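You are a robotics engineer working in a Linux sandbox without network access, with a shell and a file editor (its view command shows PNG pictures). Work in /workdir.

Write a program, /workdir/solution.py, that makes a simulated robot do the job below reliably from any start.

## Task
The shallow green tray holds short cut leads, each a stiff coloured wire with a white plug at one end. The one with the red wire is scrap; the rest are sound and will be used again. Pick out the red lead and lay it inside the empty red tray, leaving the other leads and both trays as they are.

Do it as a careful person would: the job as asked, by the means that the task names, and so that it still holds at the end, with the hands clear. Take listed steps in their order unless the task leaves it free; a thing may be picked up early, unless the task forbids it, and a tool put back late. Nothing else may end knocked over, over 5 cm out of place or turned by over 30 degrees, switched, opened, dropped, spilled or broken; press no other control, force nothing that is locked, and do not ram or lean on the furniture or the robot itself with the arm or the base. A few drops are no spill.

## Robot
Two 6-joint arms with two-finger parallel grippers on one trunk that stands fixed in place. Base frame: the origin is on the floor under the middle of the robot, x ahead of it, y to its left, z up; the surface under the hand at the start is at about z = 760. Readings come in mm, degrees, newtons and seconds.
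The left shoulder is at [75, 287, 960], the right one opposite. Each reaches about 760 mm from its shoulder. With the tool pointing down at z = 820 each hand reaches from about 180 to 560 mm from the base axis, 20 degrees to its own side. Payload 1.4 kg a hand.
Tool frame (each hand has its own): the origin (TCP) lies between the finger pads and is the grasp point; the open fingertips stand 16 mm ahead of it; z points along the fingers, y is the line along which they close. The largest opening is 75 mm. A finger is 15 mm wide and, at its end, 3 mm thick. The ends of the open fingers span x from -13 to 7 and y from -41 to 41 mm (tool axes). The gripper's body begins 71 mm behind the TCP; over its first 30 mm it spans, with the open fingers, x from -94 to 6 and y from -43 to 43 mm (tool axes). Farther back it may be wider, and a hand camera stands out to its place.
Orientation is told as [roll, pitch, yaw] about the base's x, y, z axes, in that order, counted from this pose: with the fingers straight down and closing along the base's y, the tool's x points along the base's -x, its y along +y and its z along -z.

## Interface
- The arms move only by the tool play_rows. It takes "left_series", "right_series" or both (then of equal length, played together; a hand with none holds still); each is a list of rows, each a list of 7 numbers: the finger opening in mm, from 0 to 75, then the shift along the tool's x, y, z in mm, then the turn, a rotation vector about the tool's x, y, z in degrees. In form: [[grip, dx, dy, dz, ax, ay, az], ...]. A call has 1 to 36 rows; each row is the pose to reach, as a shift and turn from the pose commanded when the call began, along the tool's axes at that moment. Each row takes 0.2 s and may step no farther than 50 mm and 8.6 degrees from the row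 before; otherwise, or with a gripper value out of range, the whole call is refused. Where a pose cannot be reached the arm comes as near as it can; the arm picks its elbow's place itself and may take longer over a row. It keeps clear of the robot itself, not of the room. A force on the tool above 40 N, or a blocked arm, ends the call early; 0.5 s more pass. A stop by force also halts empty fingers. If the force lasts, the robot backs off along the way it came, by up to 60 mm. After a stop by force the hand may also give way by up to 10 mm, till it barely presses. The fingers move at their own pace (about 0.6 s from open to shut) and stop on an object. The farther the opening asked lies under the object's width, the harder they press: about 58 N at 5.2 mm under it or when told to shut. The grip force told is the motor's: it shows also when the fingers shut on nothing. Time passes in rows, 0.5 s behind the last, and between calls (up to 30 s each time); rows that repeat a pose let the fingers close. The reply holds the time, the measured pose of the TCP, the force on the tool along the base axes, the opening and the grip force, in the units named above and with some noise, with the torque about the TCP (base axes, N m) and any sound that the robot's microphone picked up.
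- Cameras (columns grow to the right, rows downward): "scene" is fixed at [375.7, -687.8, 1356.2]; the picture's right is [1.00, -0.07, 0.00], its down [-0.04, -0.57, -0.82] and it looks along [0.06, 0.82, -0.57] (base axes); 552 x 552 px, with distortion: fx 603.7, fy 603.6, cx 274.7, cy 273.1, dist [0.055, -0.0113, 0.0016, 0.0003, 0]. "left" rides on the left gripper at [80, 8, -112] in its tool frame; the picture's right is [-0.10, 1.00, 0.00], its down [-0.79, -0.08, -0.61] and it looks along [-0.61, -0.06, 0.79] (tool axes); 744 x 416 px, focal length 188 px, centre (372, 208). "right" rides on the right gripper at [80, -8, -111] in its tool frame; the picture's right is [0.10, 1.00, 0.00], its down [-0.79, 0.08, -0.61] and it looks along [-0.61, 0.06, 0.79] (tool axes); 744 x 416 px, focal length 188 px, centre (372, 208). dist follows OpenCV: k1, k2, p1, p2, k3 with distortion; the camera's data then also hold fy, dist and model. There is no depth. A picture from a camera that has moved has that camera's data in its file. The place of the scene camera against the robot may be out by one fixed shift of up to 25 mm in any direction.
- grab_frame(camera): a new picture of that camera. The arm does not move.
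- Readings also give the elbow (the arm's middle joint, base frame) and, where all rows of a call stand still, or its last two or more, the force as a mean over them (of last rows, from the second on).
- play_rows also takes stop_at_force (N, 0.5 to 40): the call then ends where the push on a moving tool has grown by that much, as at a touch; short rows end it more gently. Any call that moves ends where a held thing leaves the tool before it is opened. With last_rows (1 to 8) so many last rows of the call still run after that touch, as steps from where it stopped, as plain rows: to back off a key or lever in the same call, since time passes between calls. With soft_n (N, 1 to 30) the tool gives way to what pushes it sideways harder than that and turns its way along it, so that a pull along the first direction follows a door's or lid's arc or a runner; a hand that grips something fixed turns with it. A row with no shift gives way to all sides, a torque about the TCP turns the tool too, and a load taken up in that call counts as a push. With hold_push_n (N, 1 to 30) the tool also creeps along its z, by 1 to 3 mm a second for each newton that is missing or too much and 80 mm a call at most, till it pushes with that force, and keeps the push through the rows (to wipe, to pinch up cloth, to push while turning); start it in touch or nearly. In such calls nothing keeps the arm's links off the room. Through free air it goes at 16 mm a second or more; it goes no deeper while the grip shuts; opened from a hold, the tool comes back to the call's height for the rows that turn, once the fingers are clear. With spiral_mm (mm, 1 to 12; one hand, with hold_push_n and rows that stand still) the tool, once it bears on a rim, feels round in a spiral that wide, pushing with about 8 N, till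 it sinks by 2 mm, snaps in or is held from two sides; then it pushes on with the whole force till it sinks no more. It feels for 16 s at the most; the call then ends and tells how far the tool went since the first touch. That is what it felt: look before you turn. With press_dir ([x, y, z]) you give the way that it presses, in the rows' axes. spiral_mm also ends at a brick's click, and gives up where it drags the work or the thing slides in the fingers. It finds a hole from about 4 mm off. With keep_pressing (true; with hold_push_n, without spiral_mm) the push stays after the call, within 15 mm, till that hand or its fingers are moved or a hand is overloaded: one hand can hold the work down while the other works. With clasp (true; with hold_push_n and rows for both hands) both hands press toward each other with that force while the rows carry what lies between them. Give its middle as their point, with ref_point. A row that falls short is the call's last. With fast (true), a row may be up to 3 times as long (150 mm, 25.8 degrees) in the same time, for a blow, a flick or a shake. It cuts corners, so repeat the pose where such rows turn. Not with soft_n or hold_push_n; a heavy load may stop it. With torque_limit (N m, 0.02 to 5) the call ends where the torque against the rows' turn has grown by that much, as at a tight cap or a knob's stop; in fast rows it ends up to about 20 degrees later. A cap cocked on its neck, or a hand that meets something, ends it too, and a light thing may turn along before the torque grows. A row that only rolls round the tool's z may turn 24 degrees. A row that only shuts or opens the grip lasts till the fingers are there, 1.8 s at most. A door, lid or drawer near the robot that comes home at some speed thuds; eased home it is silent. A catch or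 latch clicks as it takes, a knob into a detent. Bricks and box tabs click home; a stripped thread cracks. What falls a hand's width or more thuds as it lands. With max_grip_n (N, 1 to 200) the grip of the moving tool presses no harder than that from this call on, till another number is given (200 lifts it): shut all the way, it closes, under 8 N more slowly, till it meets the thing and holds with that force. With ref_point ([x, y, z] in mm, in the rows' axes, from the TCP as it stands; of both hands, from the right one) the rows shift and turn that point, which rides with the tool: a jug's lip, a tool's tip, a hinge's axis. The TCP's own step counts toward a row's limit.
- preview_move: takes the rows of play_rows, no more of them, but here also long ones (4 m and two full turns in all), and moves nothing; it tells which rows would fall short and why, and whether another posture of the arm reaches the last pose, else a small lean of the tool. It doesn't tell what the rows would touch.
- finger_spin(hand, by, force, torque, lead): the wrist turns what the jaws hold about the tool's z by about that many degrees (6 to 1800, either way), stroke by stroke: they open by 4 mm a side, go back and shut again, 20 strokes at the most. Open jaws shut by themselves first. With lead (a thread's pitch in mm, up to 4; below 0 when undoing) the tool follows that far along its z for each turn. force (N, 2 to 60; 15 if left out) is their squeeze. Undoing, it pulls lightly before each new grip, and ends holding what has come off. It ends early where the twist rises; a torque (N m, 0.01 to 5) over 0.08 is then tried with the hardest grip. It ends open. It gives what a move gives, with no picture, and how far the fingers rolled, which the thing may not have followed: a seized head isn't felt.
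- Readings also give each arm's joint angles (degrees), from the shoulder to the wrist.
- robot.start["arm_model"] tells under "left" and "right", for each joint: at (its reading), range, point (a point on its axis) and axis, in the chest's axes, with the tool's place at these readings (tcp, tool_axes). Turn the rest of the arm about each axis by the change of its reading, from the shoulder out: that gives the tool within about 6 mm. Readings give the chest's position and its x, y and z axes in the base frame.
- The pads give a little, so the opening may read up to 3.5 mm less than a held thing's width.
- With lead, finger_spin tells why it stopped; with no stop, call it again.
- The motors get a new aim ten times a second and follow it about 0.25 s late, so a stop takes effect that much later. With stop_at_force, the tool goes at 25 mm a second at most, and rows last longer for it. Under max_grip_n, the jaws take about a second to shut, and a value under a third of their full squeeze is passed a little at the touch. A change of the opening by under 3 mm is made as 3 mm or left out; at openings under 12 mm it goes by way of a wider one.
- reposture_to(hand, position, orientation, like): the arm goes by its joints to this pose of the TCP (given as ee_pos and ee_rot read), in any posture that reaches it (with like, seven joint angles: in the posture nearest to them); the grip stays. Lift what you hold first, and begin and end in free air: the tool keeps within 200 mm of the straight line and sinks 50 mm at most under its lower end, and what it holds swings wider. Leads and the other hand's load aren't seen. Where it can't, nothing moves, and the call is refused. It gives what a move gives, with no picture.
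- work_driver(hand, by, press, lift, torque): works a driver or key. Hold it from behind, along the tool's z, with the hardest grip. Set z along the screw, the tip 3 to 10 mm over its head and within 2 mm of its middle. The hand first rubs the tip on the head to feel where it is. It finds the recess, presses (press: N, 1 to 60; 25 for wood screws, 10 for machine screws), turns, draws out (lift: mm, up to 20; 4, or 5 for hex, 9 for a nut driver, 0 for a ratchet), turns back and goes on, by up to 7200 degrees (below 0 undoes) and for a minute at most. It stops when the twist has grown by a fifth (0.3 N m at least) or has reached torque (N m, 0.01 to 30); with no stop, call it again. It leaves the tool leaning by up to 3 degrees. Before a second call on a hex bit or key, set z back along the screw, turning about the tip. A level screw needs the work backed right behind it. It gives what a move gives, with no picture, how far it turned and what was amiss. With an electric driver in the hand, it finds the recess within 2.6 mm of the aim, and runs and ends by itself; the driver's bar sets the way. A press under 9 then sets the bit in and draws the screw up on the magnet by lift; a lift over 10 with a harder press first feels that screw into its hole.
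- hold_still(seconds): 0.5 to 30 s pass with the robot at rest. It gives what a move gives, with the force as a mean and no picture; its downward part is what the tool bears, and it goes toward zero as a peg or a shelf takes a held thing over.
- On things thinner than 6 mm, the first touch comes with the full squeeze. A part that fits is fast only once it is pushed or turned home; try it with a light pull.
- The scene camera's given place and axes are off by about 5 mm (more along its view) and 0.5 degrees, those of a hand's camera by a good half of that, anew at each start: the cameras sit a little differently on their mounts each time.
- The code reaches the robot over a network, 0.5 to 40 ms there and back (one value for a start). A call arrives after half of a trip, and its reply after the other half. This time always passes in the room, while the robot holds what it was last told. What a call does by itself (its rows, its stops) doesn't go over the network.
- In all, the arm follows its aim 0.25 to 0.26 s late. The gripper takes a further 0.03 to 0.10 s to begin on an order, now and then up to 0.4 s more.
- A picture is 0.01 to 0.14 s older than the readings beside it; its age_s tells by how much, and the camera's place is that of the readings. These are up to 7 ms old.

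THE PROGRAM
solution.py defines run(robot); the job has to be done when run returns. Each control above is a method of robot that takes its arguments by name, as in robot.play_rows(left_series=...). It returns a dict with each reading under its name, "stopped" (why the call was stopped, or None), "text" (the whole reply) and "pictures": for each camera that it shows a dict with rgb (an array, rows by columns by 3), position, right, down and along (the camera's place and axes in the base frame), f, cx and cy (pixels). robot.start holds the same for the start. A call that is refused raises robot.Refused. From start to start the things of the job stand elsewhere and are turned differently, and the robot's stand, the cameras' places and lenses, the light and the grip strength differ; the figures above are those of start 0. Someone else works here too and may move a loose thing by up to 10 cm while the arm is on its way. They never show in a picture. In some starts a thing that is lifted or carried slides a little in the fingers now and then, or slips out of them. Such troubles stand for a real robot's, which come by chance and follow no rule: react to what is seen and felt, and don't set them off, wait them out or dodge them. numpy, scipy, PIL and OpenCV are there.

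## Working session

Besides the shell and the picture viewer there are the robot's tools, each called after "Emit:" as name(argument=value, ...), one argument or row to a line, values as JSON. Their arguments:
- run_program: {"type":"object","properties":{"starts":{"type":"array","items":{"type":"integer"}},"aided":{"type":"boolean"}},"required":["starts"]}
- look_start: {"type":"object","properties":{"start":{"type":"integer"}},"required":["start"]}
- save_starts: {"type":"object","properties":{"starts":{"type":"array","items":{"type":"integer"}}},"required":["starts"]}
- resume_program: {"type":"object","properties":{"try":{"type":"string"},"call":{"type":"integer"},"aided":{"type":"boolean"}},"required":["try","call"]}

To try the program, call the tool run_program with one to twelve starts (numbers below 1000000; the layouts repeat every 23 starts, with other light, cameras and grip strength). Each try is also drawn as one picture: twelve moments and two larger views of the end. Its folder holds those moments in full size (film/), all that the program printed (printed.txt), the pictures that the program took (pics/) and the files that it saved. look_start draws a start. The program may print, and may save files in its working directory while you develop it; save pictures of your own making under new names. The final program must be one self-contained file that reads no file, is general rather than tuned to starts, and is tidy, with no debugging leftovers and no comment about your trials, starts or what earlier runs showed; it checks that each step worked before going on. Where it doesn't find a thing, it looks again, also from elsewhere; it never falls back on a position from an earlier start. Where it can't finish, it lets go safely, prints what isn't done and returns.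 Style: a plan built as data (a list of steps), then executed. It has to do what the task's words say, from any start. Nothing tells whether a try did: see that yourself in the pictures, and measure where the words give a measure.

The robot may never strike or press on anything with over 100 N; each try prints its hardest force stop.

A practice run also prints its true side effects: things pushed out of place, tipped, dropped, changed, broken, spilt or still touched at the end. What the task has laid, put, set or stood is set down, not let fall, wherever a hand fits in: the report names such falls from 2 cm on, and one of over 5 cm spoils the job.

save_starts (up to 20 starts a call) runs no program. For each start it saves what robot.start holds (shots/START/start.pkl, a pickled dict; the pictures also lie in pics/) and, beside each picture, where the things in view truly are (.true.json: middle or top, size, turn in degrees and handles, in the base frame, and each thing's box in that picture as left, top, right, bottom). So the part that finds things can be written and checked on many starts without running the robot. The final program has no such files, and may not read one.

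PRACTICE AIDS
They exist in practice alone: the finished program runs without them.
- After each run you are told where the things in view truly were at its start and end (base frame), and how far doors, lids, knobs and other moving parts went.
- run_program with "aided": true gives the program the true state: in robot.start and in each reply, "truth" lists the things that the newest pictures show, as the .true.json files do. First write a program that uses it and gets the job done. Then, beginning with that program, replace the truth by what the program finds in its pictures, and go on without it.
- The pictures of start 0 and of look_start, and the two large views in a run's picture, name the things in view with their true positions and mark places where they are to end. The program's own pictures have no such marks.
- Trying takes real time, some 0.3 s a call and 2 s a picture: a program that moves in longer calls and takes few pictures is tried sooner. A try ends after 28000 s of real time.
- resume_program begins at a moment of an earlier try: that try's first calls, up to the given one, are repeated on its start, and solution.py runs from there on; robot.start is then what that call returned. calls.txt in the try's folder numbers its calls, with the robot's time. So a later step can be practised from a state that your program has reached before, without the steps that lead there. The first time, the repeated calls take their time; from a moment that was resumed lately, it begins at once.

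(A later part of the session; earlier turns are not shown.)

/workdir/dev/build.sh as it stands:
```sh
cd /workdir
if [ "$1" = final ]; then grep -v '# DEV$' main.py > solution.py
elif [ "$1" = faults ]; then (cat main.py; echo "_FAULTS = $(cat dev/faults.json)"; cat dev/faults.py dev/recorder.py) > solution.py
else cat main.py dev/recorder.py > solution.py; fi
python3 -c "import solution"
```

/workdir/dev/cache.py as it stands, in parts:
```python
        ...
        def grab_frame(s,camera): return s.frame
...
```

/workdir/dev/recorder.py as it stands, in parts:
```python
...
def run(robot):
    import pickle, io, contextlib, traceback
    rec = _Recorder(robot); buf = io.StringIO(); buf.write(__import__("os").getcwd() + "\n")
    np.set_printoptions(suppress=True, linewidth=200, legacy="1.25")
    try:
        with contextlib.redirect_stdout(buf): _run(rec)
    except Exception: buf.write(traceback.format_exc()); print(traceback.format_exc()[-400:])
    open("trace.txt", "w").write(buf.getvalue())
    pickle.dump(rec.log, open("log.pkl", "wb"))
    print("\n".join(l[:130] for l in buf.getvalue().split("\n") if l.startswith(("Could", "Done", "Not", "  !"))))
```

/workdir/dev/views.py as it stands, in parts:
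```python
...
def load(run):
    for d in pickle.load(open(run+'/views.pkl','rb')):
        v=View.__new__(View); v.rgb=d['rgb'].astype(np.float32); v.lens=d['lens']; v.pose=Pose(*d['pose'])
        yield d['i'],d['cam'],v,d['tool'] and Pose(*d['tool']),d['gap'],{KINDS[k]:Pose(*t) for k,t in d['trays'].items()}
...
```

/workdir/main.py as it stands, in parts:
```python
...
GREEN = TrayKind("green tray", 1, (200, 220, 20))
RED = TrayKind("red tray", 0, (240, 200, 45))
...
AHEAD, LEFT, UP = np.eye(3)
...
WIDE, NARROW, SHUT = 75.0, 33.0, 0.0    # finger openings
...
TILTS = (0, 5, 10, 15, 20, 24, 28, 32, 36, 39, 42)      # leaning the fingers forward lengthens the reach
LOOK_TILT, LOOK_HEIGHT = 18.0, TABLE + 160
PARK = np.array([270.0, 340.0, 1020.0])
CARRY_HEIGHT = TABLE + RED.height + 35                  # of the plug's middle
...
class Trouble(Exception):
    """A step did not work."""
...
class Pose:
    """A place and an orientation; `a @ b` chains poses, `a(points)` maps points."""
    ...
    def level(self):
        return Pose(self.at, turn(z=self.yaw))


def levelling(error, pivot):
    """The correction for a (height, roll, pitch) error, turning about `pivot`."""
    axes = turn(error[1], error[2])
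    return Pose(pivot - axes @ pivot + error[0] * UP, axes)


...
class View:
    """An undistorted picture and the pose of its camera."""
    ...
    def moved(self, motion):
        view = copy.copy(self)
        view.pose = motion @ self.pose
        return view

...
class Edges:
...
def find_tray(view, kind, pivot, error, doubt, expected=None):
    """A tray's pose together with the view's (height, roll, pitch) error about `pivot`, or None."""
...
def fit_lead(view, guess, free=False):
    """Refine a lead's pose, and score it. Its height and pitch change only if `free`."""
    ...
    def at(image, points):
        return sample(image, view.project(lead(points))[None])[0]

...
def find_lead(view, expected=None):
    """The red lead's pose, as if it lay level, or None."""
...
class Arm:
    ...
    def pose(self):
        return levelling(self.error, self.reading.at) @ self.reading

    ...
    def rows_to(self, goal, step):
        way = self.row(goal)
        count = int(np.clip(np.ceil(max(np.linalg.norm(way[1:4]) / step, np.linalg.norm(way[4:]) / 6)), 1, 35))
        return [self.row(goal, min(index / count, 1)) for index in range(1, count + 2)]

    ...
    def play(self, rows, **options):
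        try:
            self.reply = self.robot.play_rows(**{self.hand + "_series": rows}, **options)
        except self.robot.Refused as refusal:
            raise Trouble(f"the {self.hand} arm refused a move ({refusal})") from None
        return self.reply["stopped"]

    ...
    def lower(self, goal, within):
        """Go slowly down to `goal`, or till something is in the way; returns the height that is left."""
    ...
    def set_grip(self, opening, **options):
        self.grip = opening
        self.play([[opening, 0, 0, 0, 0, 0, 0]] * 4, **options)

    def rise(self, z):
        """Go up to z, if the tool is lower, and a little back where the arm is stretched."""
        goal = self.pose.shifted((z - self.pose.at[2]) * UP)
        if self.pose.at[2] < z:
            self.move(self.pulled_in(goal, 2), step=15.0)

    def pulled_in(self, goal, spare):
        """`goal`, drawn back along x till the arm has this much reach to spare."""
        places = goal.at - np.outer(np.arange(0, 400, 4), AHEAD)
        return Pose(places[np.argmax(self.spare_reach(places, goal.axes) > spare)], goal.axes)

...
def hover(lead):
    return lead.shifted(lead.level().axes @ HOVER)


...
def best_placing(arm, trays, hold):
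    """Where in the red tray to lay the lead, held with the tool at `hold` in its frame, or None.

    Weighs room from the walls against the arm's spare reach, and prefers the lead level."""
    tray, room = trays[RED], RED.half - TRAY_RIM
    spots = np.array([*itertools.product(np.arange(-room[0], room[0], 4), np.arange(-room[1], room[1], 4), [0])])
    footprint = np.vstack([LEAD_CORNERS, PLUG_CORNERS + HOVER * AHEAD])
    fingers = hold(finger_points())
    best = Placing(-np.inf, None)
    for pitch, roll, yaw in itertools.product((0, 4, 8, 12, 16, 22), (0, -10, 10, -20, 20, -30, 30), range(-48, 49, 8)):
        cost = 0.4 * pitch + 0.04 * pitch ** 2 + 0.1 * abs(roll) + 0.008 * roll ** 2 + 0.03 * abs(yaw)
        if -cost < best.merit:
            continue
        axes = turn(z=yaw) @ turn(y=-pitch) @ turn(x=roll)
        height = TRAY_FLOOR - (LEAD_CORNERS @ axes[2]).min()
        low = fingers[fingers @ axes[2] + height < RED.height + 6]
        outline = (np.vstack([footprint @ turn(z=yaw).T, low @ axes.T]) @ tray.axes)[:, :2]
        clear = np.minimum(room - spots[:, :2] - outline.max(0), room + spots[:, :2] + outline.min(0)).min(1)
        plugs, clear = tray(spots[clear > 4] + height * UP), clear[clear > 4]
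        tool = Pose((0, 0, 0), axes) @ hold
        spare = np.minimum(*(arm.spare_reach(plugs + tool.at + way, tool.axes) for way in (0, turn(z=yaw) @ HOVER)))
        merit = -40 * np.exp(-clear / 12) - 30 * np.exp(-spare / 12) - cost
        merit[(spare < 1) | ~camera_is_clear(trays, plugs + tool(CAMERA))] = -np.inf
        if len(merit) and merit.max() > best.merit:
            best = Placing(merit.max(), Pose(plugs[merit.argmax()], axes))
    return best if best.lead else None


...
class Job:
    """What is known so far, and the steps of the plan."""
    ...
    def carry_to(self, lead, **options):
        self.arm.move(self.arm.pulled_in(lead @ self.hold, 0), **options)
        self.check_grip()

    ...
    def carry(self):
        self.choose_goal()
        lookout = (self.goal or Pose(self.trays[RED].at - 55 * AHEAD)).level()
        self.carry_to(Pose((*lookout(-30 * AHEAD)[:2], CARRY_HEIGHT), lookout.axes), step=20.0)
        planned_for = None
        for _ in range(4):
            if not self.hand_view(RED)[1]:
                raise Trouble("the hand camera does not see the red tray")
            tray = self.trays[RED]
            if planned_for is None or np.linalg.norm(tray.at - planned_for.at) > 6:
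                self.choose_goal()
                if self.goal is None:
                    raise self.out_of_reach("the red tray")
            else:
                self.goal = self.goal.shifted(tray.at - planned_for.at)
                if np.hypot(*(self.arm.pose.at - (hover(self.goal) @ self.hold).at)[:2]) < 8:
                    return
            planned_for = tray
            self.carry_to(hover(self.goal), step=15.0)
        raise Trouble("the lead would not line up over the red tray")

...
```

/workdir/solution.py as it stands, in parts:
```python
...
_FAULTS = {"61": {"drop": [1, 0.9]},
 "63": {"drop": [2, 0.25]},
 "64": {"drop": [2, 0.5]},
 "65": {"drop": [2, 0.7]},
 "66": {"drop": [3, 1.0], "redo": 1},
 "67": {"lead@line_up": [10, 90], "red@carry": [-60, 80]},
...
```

```bash
cd /workdir && python3 - <<'E'
s=open('main.py').read()
def rep(a,b):
    global s
    assert s.count(a)==1,(a,s.count(a))
    s=s.replace(a,b)
rep('''        lookout = (self.goal or Pose(self.trays[RED].at - 55 * AHEAD)).level()
        self.carry_to(Pose((*lookout(-30 * AHEAD)[:2], CARRY_HEIGHT), lookout.axes), step=20.0)
''','''        lookout = hover(self.goal or Pose(self.trays[RED].at - 55 * AHEAD)).level()
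        # Straight ahead first, so as not to pass over the sound leads.
        self.carry_to(Pose((lookout.at[0], self.lead.at[1], CARRY_HEIGHT), self.lead.axes), step=20.0)
        self.carry_to(Pose((*lookout.at[:2], CARRY_HEIGHT), lookout.axes), step=20.0)
''')
rep("itertools.product((0, 4, 8, 12, 16, 22), (0, -10, 10, -20, 20, -30, 30), range(-48, 49, 8))","itertools.product(PITCHES, ROLLS, YAWS)")
rep("LOOK_TILT, LOOK_HEIGHT =","PITCHES, ROLLS, YAWS = (0, 4, 8, 12, 16, 22, 30, 40), (0, -10, 10, -20, 20, -30, 30), range(-48, 49, 8)\nLOOK_TILT, LOOK_HEIGHT =")
open('main.py','w').write(s)
E
cat > dev/torture.py <<'E'


# ---- practice-only: drop the lead again and again, and put it home after each recovery
import os, re
_START = int((re.findall(r"start(\d+)", os.getcwd()) or [-1])[-1])
_SHARES = list(_FAULTS.get(str(_START), []))
ATTEMPTS = 8 + 4 * len(_SHARES)
_state = dict(home=None, dropped=False, tries=0)
def _truth(job):
    t = job.robot.grab_frame(camera="scene").get("truth") or [{}]
    return {k: t[0].get(k) for k in ("name", "centre", "yaw", "tilt")}
_carry = Job.carry
def _torture_carry(job):
    arm = job.arm
    if _state["home"] is None: _state["home"] = job.lead
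    if _state["dropped"]:
        _state["dropped"] = False
        print("  ! recovered after", _state["tries"], "attempts")
        if _SHARES:
            home = _state["home"]
            job.carry_to(Pose((*home.at[:2], CARRY_HEIGHT), home.axes), step=20.0)
            arm.lower(home @ job.hold, within=4); arm.set_grip(28); arm.rise(CARRY_HEIGHT + 30)
            raise Trouble("HOME")
    if not _SHARES: return _carry(job)
    dx = _SHARES.pop(0)
    goal = Pose((job.lead.at[0] + dx + 25, job.lead.at[1], CARRY_HEIGHT), job.lead.axes)
    rows = arm.rows_to(arm.pulled_in(goal @ job.hold, 0), 20.0)
    for r in rows[-4:]: r[0] = 28
    arm.play(rows); arm.set_grip(SHUT)
    _state.update(dropped=True, tries=0)
    print("  ! drop at", dx, _truth(job))
    raise Trouble("HOME")
def _wrap(step):
    def wrapped(job):
        if step is Job.survey: _state["tries"] += 1
        (_torture_carry if step is Job.carry else step)(job)
        if job.done and _SHARES: job.done = False; print("  ! in red tray")
    return wrapped
PLAN = [(name, _wrap(step)) for name, step in PLAN]
E
python3 - <<'E'
s=open('/workdir/dev/build.sh').read()
s=s.replace('elif [ "$1" = faults ]; then (cat main.py; echo "_FAULTS = $(cat dev/faults.json)"; cat dev/faults.py','elif [ -n "$1" ]; then (cat main.py; echo "_FAULTS = $(cat dev/$1.json)"; cat dev/$1.py')
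open('/workdir/dev/build.sh','w').write(s)
s=open('/workdir/dev/recorder.py').read()
s=s.replace('if l.startswith(("Could", "Done", "Not", "  !"))','if l.startswith(("Could", "Done", "Not", "  !")) and "HOME" not in l and "approached as far" not in l')
open('/workdir/dev/recorder.py','w').write(s)
E
cat > dev/torture.json <<'E'
{"69": [60, 100, 130, 160], "75": [80, 115, 145, 175], "76": [90, 120, 150, 180], "80": [70, 110, 140, 190]}
E
sh dev/build.sh torture
```

```text
(no output)
```

Emit:
run_program(
  starts=[69,75,76,80],
  aided=true,
)

```text
start 69: the program ran to its end; ended at 892 s after 445 calls; force stops 0; side effects: none; picture: runs/012_start69/film.png
truly, at the start (base frame, mm): stiff lead middle [450.0, -59.0, 772.0], turned 0.0 degrees; red reject tray top [670.0, -59.0, 764.0], turned 90.0 degrees; stiff lead middle [450.0, -146.0, 772.0], turned 0.0 degrees; crimped lead middle [450.0, -99.0, 772.0], turned 0.0 degrees; stiff lead middle [458.0, -123.0, 772.0], turned 0.0 degrees; gearbox casting middle [456.0, 215.0, 809.0], turned 87.0 degrees; stiff lead middle [455.0, 28.0, 772.0], turned 0.0 degrees; stiff lead middle [445.0, 5.0, 772.0], turned 0.0 degrees; crimped lead middle [450.0, -19.0, 772.0], turned 0.0 degrees; crimped lead tray middle [450.0, -59.0, 770.0], turned 0.0 degrees; gearbox casting middle [457.0, 300.0, 809.0], turned 93.0 degrees; gearbox casting middle [546.0, 212.0, 809.0], turned 84.0 degrees; gearbox casting middle [544.0, 299.0, 809.0], turned 85.0 degrees; gearbox casting middle [455.0, 384.0, 809.0], turned 86.0 degrees; tray middle [500.0, 341.0, 782.0], turned 90.0 degrees; gearbox casting middle [546.0, 383.0, 809.0], turned 90.0 degrees
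truly, at the end (base frame, mm): stiff lead middle [677.0, -114.0, 771.0], turned 8.0 degrees; red reject tray top [670.0, -59.0, 764.0], turned 90.0 degrees; gearbox casting middle [455.0, 384.0, 809.0], turned 86.0 degrees; gearbox casting middle [457.0, 300.0, 809.0], turned 93.0 degrees; gearbox casting middle [456.0, 215.0, 809.0], turned 87.0 degrees; gearbox casting middle [457.0, 469.0, 809.0], turned 85.0 degrees; tray middle [500.0, 341.0, 782.0], turned 90.0 degrees; stiff lead middle [463.0, -151.0, 772.0], turned -2.0 degrees; gearbox casting middle [544.0, 299.0, 809.0], turned 85.0 degrees; gearbox casting middle [546.0, 383.0, 809.0], turned 90.0 degrees; stiff lead middle [467.0, -121.0, 772.0], turned 8.0 degrees; gearbox casting middle [545.0, 468.0, 809.0], turned 95.0 degrees; gearbox casting middle [546.0, 212.0, 809.0], turned 84.0 degrees; crimped lead middle [462.0, -99.0, 772.0], turned 3.0 degrees; crimped lead tray middle [460.0, -60.0, 770.0], turned 1.0 degrees; stiff lead middle [464.0, 28.0, 772.0], turned 1.0 degrees
  ! drop at 60 {'name': 'stiff lead', 'centre': [511.0, -63.0, 793.0], 'yaw': 10.0, 'tilt': 18}
  ! recovered after 1 attempts
  ! drop at 100 {'name': 'stiff lead', 'centre': [536.0, -94.0, 795.0], 'yaw': 54.0, 'tilt': 25}
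  ! recovered after 1 attempts
  ! drop at 130 {'name': 'stiff lead', 'centre': [529.0, -81.0, 768.0], 'yaw': 87.0, 'tilt': 174}
Could not take the plug: something is under the fingers.
Could not take the plug: something is under the fingers.
Could not take the plug: something is under the fingers.
Could not take the plug: something is under the fingers.
Could not take the plug: something is under the fingers.
Could not take the plug: something is under the fingers.
Could not take the plug: something is under the fingers.
Could not take the plug: something is under the fingers.
Could not take the plug: something is under the fingers.
Could not take the plug: something is under the fingers.
  ! recovered after 11 attempts
  ! drop at 160 {'name': 'stiff lead', 'centre': [535.0, -2.0, 779.0], 'yaw': 75.0, 'tilt': 90}
  ! recovered after 1 attempts
Done: the red lead lies in the red tray.

start 75: the program ran to its end; ended at 450 s after 255 calls; force stops 0; side effects: none; picture: runs/012_start75/film.png
truly, at the start (base frame, mm): stiff lead middle [450.0, 47.0, 772.0], turned 0.0 degrees; red reject tray top [721.0, 11.0, 764.0], turned 90.0 degrees; stiff lead middle [445.0, 111.0, 772.0], turned 0.0 degrees; stiff lead middle [455.0, 134.0, 772.0], turned 0.0 degrees; crimped lead middle [450.0, 87.0, 772.0], turned 0.0 degrees; stiff lead middle [450.0, -40.0, 772.0], turned 0.0 degrees; stiff lead middle [458.0, -17.0, 772.0], turned 0.0 degrees; crimped lead middle [450.0, 7.0, 772.0], turned 0.0 degrees; crimped lead tray middle [450.0, 47.0, 770.0], turned 0.0 degrees; gearbox casting middle [456.0, 321.0, 809.0], turned 87.0 degrees; gearbox casting middle [546.0, 318.0, 809.0], turned 84.0 degrees; gearbox casting middle [457.0, 406.0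, 809.0], turned 93.0 degrees; gearbox casting middle [544.0, 405.0, 809.0], turned 85.0 degrees; gearbox casting middle [455.0, 490.0, 809.0], turned 86.0 degrees; tray middle [500.0, 447.0, 782.0], turned 90.0 degrees
truly, at the end (base frame, mm): stiff lead middle [733.0, 50.0, 768.0], turned -8.0 degrees; red reject tray top [717.0, 15.0, 764.0], turned 92.0 degrees; gearbox casting middle [456.0, 321.0, 809.0], turned 87.0 degrees; gearbox casting middle [457.0, 406.0, 809.0], turned 93.0 degrees; gearbox casting middle [455.0, 490.0, 809.0], turned 86.0 degrees; stiff lead middle [465.0, 147.0, 772.0], turned -7.0 degrees; gearbox casting middle [546.0, 318.0, 809.0], turned 84.0 degrees; tray middle [500.0, 447.0, 782.0], turned 90.0 degrees; stiff lead middle [452.0, 126.0, 772.0], turned -7.0 degrees; gearbox casting middle [544.0, 405.0, 809.0], turned 85.0 degrees; crimped lead middle [454.0, 102.0, 772.0], turned -7.0 degrees; gearbox casting middle [546.0, 489.0, 809.0], turned 90.0 degrees; crimped lead tray middle [449.0, 62.0, 770.0], turned -7.0 degrees; crimped lead middle [445.0, 21.0, 772.0], turned -8.0 degrees; gearbox casting middle [545.0, 574.0, 809.0], turned 95.0 degrees; stiff lead middle [439.0, -25.0, 772.0], turned -7.0 degrees
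  ! drop at 80 {'name': 'stiff lead', 'centre': [519.0, 52.0, 777.0], 'yaw': 5.0, 'tilt': 176}
  ! recovered after 1 attempts
  ! drop at 115 {'name': 'stiff lead', 'centre': [549.0, 46.0, 779.0], 'yaw': -3.0, 'tilt': 174}
  ! recovered after 1 attempts
  ! drop at 145 {'name': 'stiff lead', 'centre': [577.0, 34.0, 790.0], 'yaw': -11.0, 'tilt': 164}
Could not take the plug: something is under the fingers.
  ! recovered after 2 attempts
  ! drop at 175 {'name': 'stiff lead', 'centre': [569.0, 52.0, 789.0], 'yaw': -7.0, 'tilt': 166}
Could not take the plug: something is under the fingers.
  ! recovered after 2 attempts
Done: the red lead lies in the red tray.

start 76: the program ran to its end; ended at 473 s after 270 calls; force stops 0; side effects: none; picture: runs/012_start76/film.png
truly, at the start (base frame, mm): stiff lead middle [400.0, 114.0, 772.0], turned 0.0 degrees; red reject tray top [615.0, 96.0, 764.0], turned 91.0 degrees; stiff lead middle [400.0, 27.0, 772.0], turned 0.0 degrees; stiff lead middle [408.0, 50.0, 772.0], turned 0.0 degrees; crimped lead middle [400.0, 74.0, 772.0], turned 0.0 degrees; stiff lead middle [395.0, 178.0, 772.0], turned 0.0 degrees; crimped lead middle [400.0, 154.0, 772.0], turned 0.0 degrees; stiff lead middle [405.0, 201.0, 772.0], turned 0.0 degrees; crimped lead tray middle [400.0, 114.0, 770.0], turned 0.0 degrees; gearbox casting middle [406.0, 388.0, 809.0], turned 87.0 degrees; gearbox casting middle [496.0, 385.0, 809.0], turned 84.0 degrees; gearbox casting middle [407.0, 473.0, 809.0], turned 93.0 degrees; red reject tray middle [615.0, 96.0, 782.0], turned 91.0 degrees; gearbox casting middle [494.0, 472.0, 809.0], turned 85.0 degrees; tray middle [450.0, 514.0, 782.0], turned 90.0 degrees
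truly, at the end (base frame, mm): stiff lead middle [623.0, 70.0, 768.0], turned 20.0 degrees; red reject tray top [615.0, 96.0, 764.0], turned 91.0 degrees; gearbox casting middle [406.0, 388.0, 809.0], turned 87.0 degrees; gearbox casting middle [407.0, 473.0, 809.0], turned 93.0 degrees; stiff lead middle [408.0, 190.0, 772.0], turned -5.0 degrees; stiff lead middle [396.0, 168.0, 772.0], turned -5.0 degrees; gearbox casting middle [496.0, 385.0, 809.0], turned 84.0 degrees; crimped lead middle [393.0, 141.0, 772.0], turned -8.0 degrees; gearbox casting middle [405.0, 557.0, 809.0], turned 86.0 degrees; gearbox casting middle [494.0, 472.0, 809.0], turned 85.0 degrees; tray middle [450.0, 514.0, 782.0], turned 90.0 degrees; crimped lead tray middle [397.0, 103.0, 770.0], turned -5.0 degrees; crimped lead middle [391.0, 58.0, 772.0], turned -11.0 degrees; gearbox casting middle [496.0, 556.0, 809.0], turned 90.0 degrees; stiff lead middle [396.0, 35.0, 772.0], turned -9.0 degrees; stiff lead middle [389.0, 16.0, 772.0], turned -5.0 degrees
  ! drop at 90 {'name': 'stiff lead', 'centre': [472.0, 120.0, 797.0], 'yaw': -9.0, 'tilt': 21}
  ! recovered after 1 attempts
  ! drop at 120 {'name': 'stiff lead', 'centre': [484.0, 129.0, 797.0], 'yaw': 1.0, 'tilt': 90}
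  ! recovered after 1 attempts
  ! drop at 150 {'name': 'stiff lead', 'centre': [469.0, 97.0, 774.0], 'yaw': 99.0, 'tilt': 89}
Could not plan the grasp: the plug is out of the left arm's reach.
Could not take the plug: something is under the fingers.
Could not get the hand clear: the right arm fell short of its goal.
  ! call 163 stopped in row 5 (right hand): the held thing left the tool; the commanded pose is now the measured one
Could not lift the lead out: the right arm was stopped (stopped in row 5 (right hand): the held thing left the tool; the commanded
Could not get the hand clear: the right arm fell short of its goal.
Could not take the plug: something is under the fingers.
  ! recovered after 5 attempts
  ! drop at 180 {'name': 'stiff lead', 'centre': [453.0, 137.0, 774.0], 'yaw': 92.0, 'tilt': 178}
  ! recovered after 1 attempts
Done: the red lead lies in the red tray.

start 80: the program ran to its end; ended at 755 s after 406 calls; force stops 0; side effects: crimped tray was pushed out of place; picture: runs/012_start80/film.png
truly, at the start (base frame, mm): stiff lead middle [450.0, 71.0, 772.0], turned 0.0 degrees; red reject tray top [705.0, 92.0, 764.0], turned 174.0 degrees; stiff lead middle [450.0, -16.0, 772.0], turned 0.0 degrees; stiff lead middle [458.0, 7.0, 772.0], turned 0.0 degrees; crimped lead middle [450.0, 31.0, 772.0], turned 0.0 degrees; stiff lead middle [445.0, 135.0, 772.0], turned 0.0 degrees; stiff lead middle [455.0, 158.0, 772.0], turned 0.0 degrees; crimped lead middle [450.0, 111.0, 772.0], turned 0.0 degrees; crimped lead tray middle [450.0, 71.0, 770.0], turned 0.0 degrees; gearbox casting middle [456.0, 345.0, 809.0], turned 87.0 degrees; gearbox casting middle [457.0, 430.0, 809.0], turned 93.0 degrees; gearbox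 casting middle [546.0, 342.0, 809.0], turned 84.0 degrees; gearbox casting middle [544.0, 429.0, 809.0], turned 85.0 degrees; gearbox casting middle [455.0, 514.0, 809.0], turned 86.0 degrees; tray middle [500.0, 471.0, 782.0], turned 90.0 degrees
truly, at the end (base frame, mm): stiff lead middle [359.0, -88.0, 769.0], turned 30.0 degrees; red reject tray top [705.0, 92.0, 764.0], turned 174.0 degrees; gearbox casting middle [456.0, 345.0, 809.0], turned 87.0 degrees; gearbox casting middle [457.0, 430.0, 809.0], turned 93.0 degrees; gearbox casting middle [455.0, 514.0, 809.0], turned 86.0 degrees; gearbox casting middle [546.0, 342.0, 809.0], turned 84.0 degrees; tray middle [500.0, 471.0, 782.0], turned 90.0 degrees; gearbox casting middle [544.0, 429.0, 809.0], turned 85.0 degrees; gearbox casting middle [457.0, 599.0, 809.0], turned 85.0 degrees; stiff lead middle [385.0, 24.0, 772.0], turned -56.0 degrees; gearbox casting middle [546.0, 513.0, 809.0], turned 90.0 degrees; stiff lead middle [408.0, 25.0, 772.0], turned -59.0 degrees; crimped lead middle [370.0, 9.0, 772.0], turned -54.0 degrees; stiff lead middle [249.0, -61.0, 772.0], turned -65.0 degrees; stiff lead middle [269.0, -59.0, 772.0], turned -65.0 degrees; crimped lead tray middle [327.0, -16.0, 770.0], turned -60.0 degrees
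  ! drop at 70 {'name': 'stiff lead', 'centre': [510.0, 74.0, 783.0], 'yaw': -4.0, 'tilt': 9}
  ! recovered after 1 attempts
  ! drop at 110 {'name': 'stiff lead', 'centre': [539.0, 96.0, 796.0], 'yaw': -4.0, 'tilt': 21}
  ! recovered after 1 attempts
  ! drop at 140 {'name': 'stiff lead', 'centre': [539.0, 74.0, 779.0], 'yaw': 72.0, 'tilt': 168}
Could not plan the grasp: the plug is out of the left arm's reach.
Could not take the plug: something is under the fingers.
Could not take the plug: something is under the fingers.
Could not take the plug: something is under the fingers.
Could not take the plug: something is under the fingers.
Could not take the plug: something is under the fingers.
Could not take the plug: something is under the fingers.
Could not take the plug: something is under the fingers.
Could not take the plug: something is under the fingers.
Could not take the plug: something is under the fingers.
Could not take the plug: something is under the fingers.
Could not take the plug: something is under the fingers.
Could not take the plug: the plug is not between the fingers.
Could not take the plug: something is under the fingers.
Could not get the hand clear: the right arm fell short of its goal.
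Could not find the red lead and the red tray: the right arm fell short of its goal.
Could not get the hand clear: the right arm fell short of its goal.
Could not look at the lead from above: the right arm fell short of its goal.
Could not get the hand clear: the right arm fell short of its goal.
Could not look at the lead from above: the right arm fell short of its goal.
Could not get the hand clear: the right arm fell short of its goal.
Could not look at the lead from above: the right arm fell short of its goal.
Could not get the hand clear: the right arm fell short of its goal.
Could not look at the lead from above: the right arm fell short of its goal.
Not done: the red lead is not in the red tray.
```

```bash
cd /workdir && cat > dev/t19.py <<'E'
import sys,pickle,cv2,numpy as np
# for each drop: the first steep hand picture and the picture before the next lowering
ims=[]
for run in sys.argv[1:]:
    L=pickle.load(open(run+'/log.pkl','rb'))
    drops=[i for i,(n,kw,r) in enumerate(L) if n=='play_rows' and any(s[0][0]==0 and s[-1][0]==28 for k,s in kw.items() if 'series' in k)]
    for d in drops:
        low=min(i for i,(n,kw,r) in enumerate(L) if i>d and 'stop_at_force' in kw)
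        fr=[i for i in range(d,low) if L[i][0]=='grab_frame' and L[i][1]['camera']!='scene']
        pv=min(i for i in range(d,low) if L[i][0]=='preview_move')
        row=[]
        for i in (max(f for f in fr if f<pv),fr[-1]):
            im=L[i][2]['pictures'][L[i][1]['camera']]['rgb'][40:260,272:472,::-1].copy()
            cv2.putText(im,run.split('start')[1]+':%d'%i,(5,210),0,0.5,(0,255,255),2); row.append(im)
        ims.append(np.hstack(row))
while len(ims)%4: ims.append(np.zeros_like(ims[0]))
cv2.imwrite('dev/sheet.png',np.vstack([np.hstack(ims[i:i+4]) for i in range(0,len(ims),4)]))
E
python3 dev/t19.py runs/012_start*
```

```text
(no output)
```

View /workdir/dev/sheet.png

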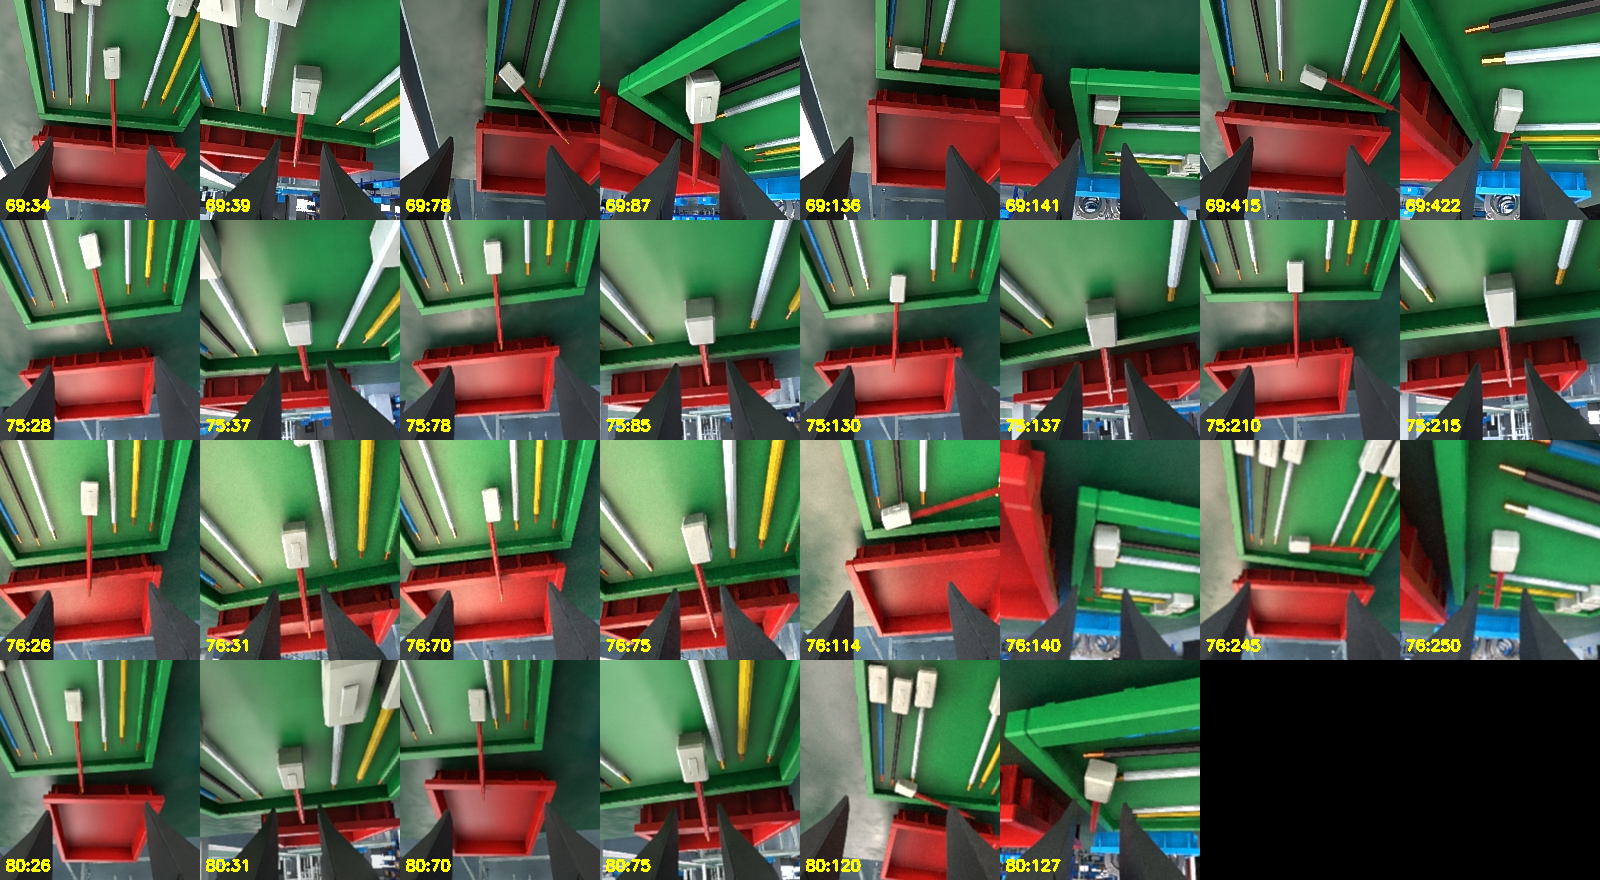

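```bash
cd /workdir && python3 - <<'E'
import pickle,numpy as np
np.set_printoptions(suppress=True,precision=0,linewidth=200,legacy='1.25')
def show(run,a,b):
    L=pickle.load(open(run+'/log.pkl','rb'))
    for i in range(a,b):
        n,kw,r=L[i]
        if n!='play_rows': continue
        h='left' if 'left_series' in kw else 'right'
        odd=[l for l in r['text'].split('\n') if 'reach' in l]
        print(i,h[0],np.array(r[h+'_ee_pos']),np.array(r[h+'_ee_rot']),np.array(r[h+'_joint angles']),np.array(r[h+'_ft_force']),odd[0][50:190] if odd else '')
show('runs/012_start76',141,152)
print()
L=pickle.load(open('runs/012_start80/log.pkl','rb')); print(len(L))
E
grep -n -m1 -B12 "fell short" runs/012_start80/trace.txt | cut -c1-200
cat > dev/t20.py <<'E'
import sys,glob,pickle,json; sys.path.insert(0,'.')
import main; from main import *
old=main.lead_edges
res={}
for s in range(0,40,3):
    st=pickle.load(open(f'shots/{s}/start.pkl','rb')); v=View(st['pictures']['scene'])
    g=find_tray(v,GREEN,v.pose.at,np.zeros(3),(12,.3,.3)); v=v.moved(levelling(g.error,v.pose.at)); l=find_lead(v)
    for dz in (0,-3,-5,-7):
        def le(eye):
            e=old(eye); w=e.weights[:,1]>0; e.points[:,w,2]+=dz; return e
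        main.lead_edges=le
        p,sc=fit_lead(v,l); res.setdefault(dz,[]).append((sc,(p.yaw-g.tray.yaw+90)%180-90))
    main.lead_edges=old
for dz,r in res.items(): print(dz,np.mean(r,0).round(3),np.std(r,0).round(3))
E
python3 dev/t20.py | grep -v quality
```

```text
141 r [481.  56. 800.] [ -2. -38.  98.] [ 34.  58.   0.  62.  39.  58. -56.] [-4. -2.  4.] 
142 r [482.  58. 799.] [ -2. -38.  98.] [ 34.  58.   0.  62.  38.  58. -56.] [-1. -2.  5.] 
143 r [483.  58. 798.] [ -3. -38.  98.] [ 34.  58.   0.  63.  36.  58. -56.] [-2. -2.  7.] 
144 r [473.  55. 869.] [  0. -35.  96.] [ 35.  56.   0.  49.  56.  60. -56.] [ 2.  1. -1.] 
145 r [479.  58. 904.] [ -4. -37.  98.] [ 35.  53.   0.  48.  57.  60. -56.] [-2. -1. -2.] 
146 r [ 348. -283. 1002.] [ -4. -38.  98.] [ -10.    6.    0.   95.   88.   53. -110.] [ 5. -2.  2.] arm can: row 11 (row 11: joint 4 at its end (1 is at the shoulder); short by 26.0 mm and 0.0 degrees)
147 r [ 348. -284. 1002.] [ -4. -38.  98.] [ -10.    6.    0.   95.   88.   53. -110.] [ 1. -1. -0.] arm can: row 1 (row 1: joint 4 at its end (1 is at the shoulder); short by 29.0 mm and 1.0 degrees)
148 r [ 348. -286. 1003.] [ -5. -38.  98.] [ -11.    6.    0.   95.   88.   53. -111.] [ 2.  1. -1.] arm can: row 1 (row 1: joint 4 at its end (1 is at the shoulder); short by 31.0 mm and 1.0 degrees)
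150 l [ 270.  340. 1020.] [2. 2. 0.] [-8. -1.  0. 97. 86. 92. -8.] [ 1. -0.  1.] 
151 r [438.  38. 938.] [  1. -20.  -0.] [ 43.  52.   0.  38.  74. 103.  41.] [ 1. -0. -1.] 

407
660-  miss [ 3.9 -2.5 26.3]
661--- take the plug 700.5
662-  lower [12.2  9.  11.6] [-0.4, -1.4, 7.0]
663-  ! call 361 right hand out of reach, approached as far as the arm can: row 2 (row 2: the arm would meet the robot's body; short by 5.0 mm and 1.0 degrees)
664-  lower [11.8  9.9 11.3] [-0.6, -1.3, 6.8]
665-  ! call 362 right hand out of reach, approached as far as the arm can: row 1 (row 1: the arm would meet the robot's body; short by 5.0 mm and 1.0 degrees)
666-  lower [11.8  9.9 11.3] [-0.9, -2.4, 6.9]
667-Could not take the plug: something is under the fingers.
668--- get the hand clear 706.8
669-  ! call 363 right hand out of reach, approached as far as the arm can: row 1 (row 1: the arm would meet the robot's body; short by 13.0 mm and 0.0 degrees)
670-  ! call 364 right hand out of reach, approached as far as the arm can: row 1 (row 1: the arm would meet the robot's body; short by 13.0 mm and 0.0 degrees)
671-  ! call 365 right hand out of reach, approached as far as the arm can: row 1 (row 1: the arm would meet the robot's body; short by 15.0 mm and 0.0 degrees)
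672:Could not get the hand clear: the right arm fell short of its goal.
0 [0.694 0.528] [0.052 1.66 ]
-3 [0.709 0.533] [0.046 0.915]
-5 [0.717 0.507] [0.043 0.424]
-7 [0.719 0.468] [0.042 0.425]
```

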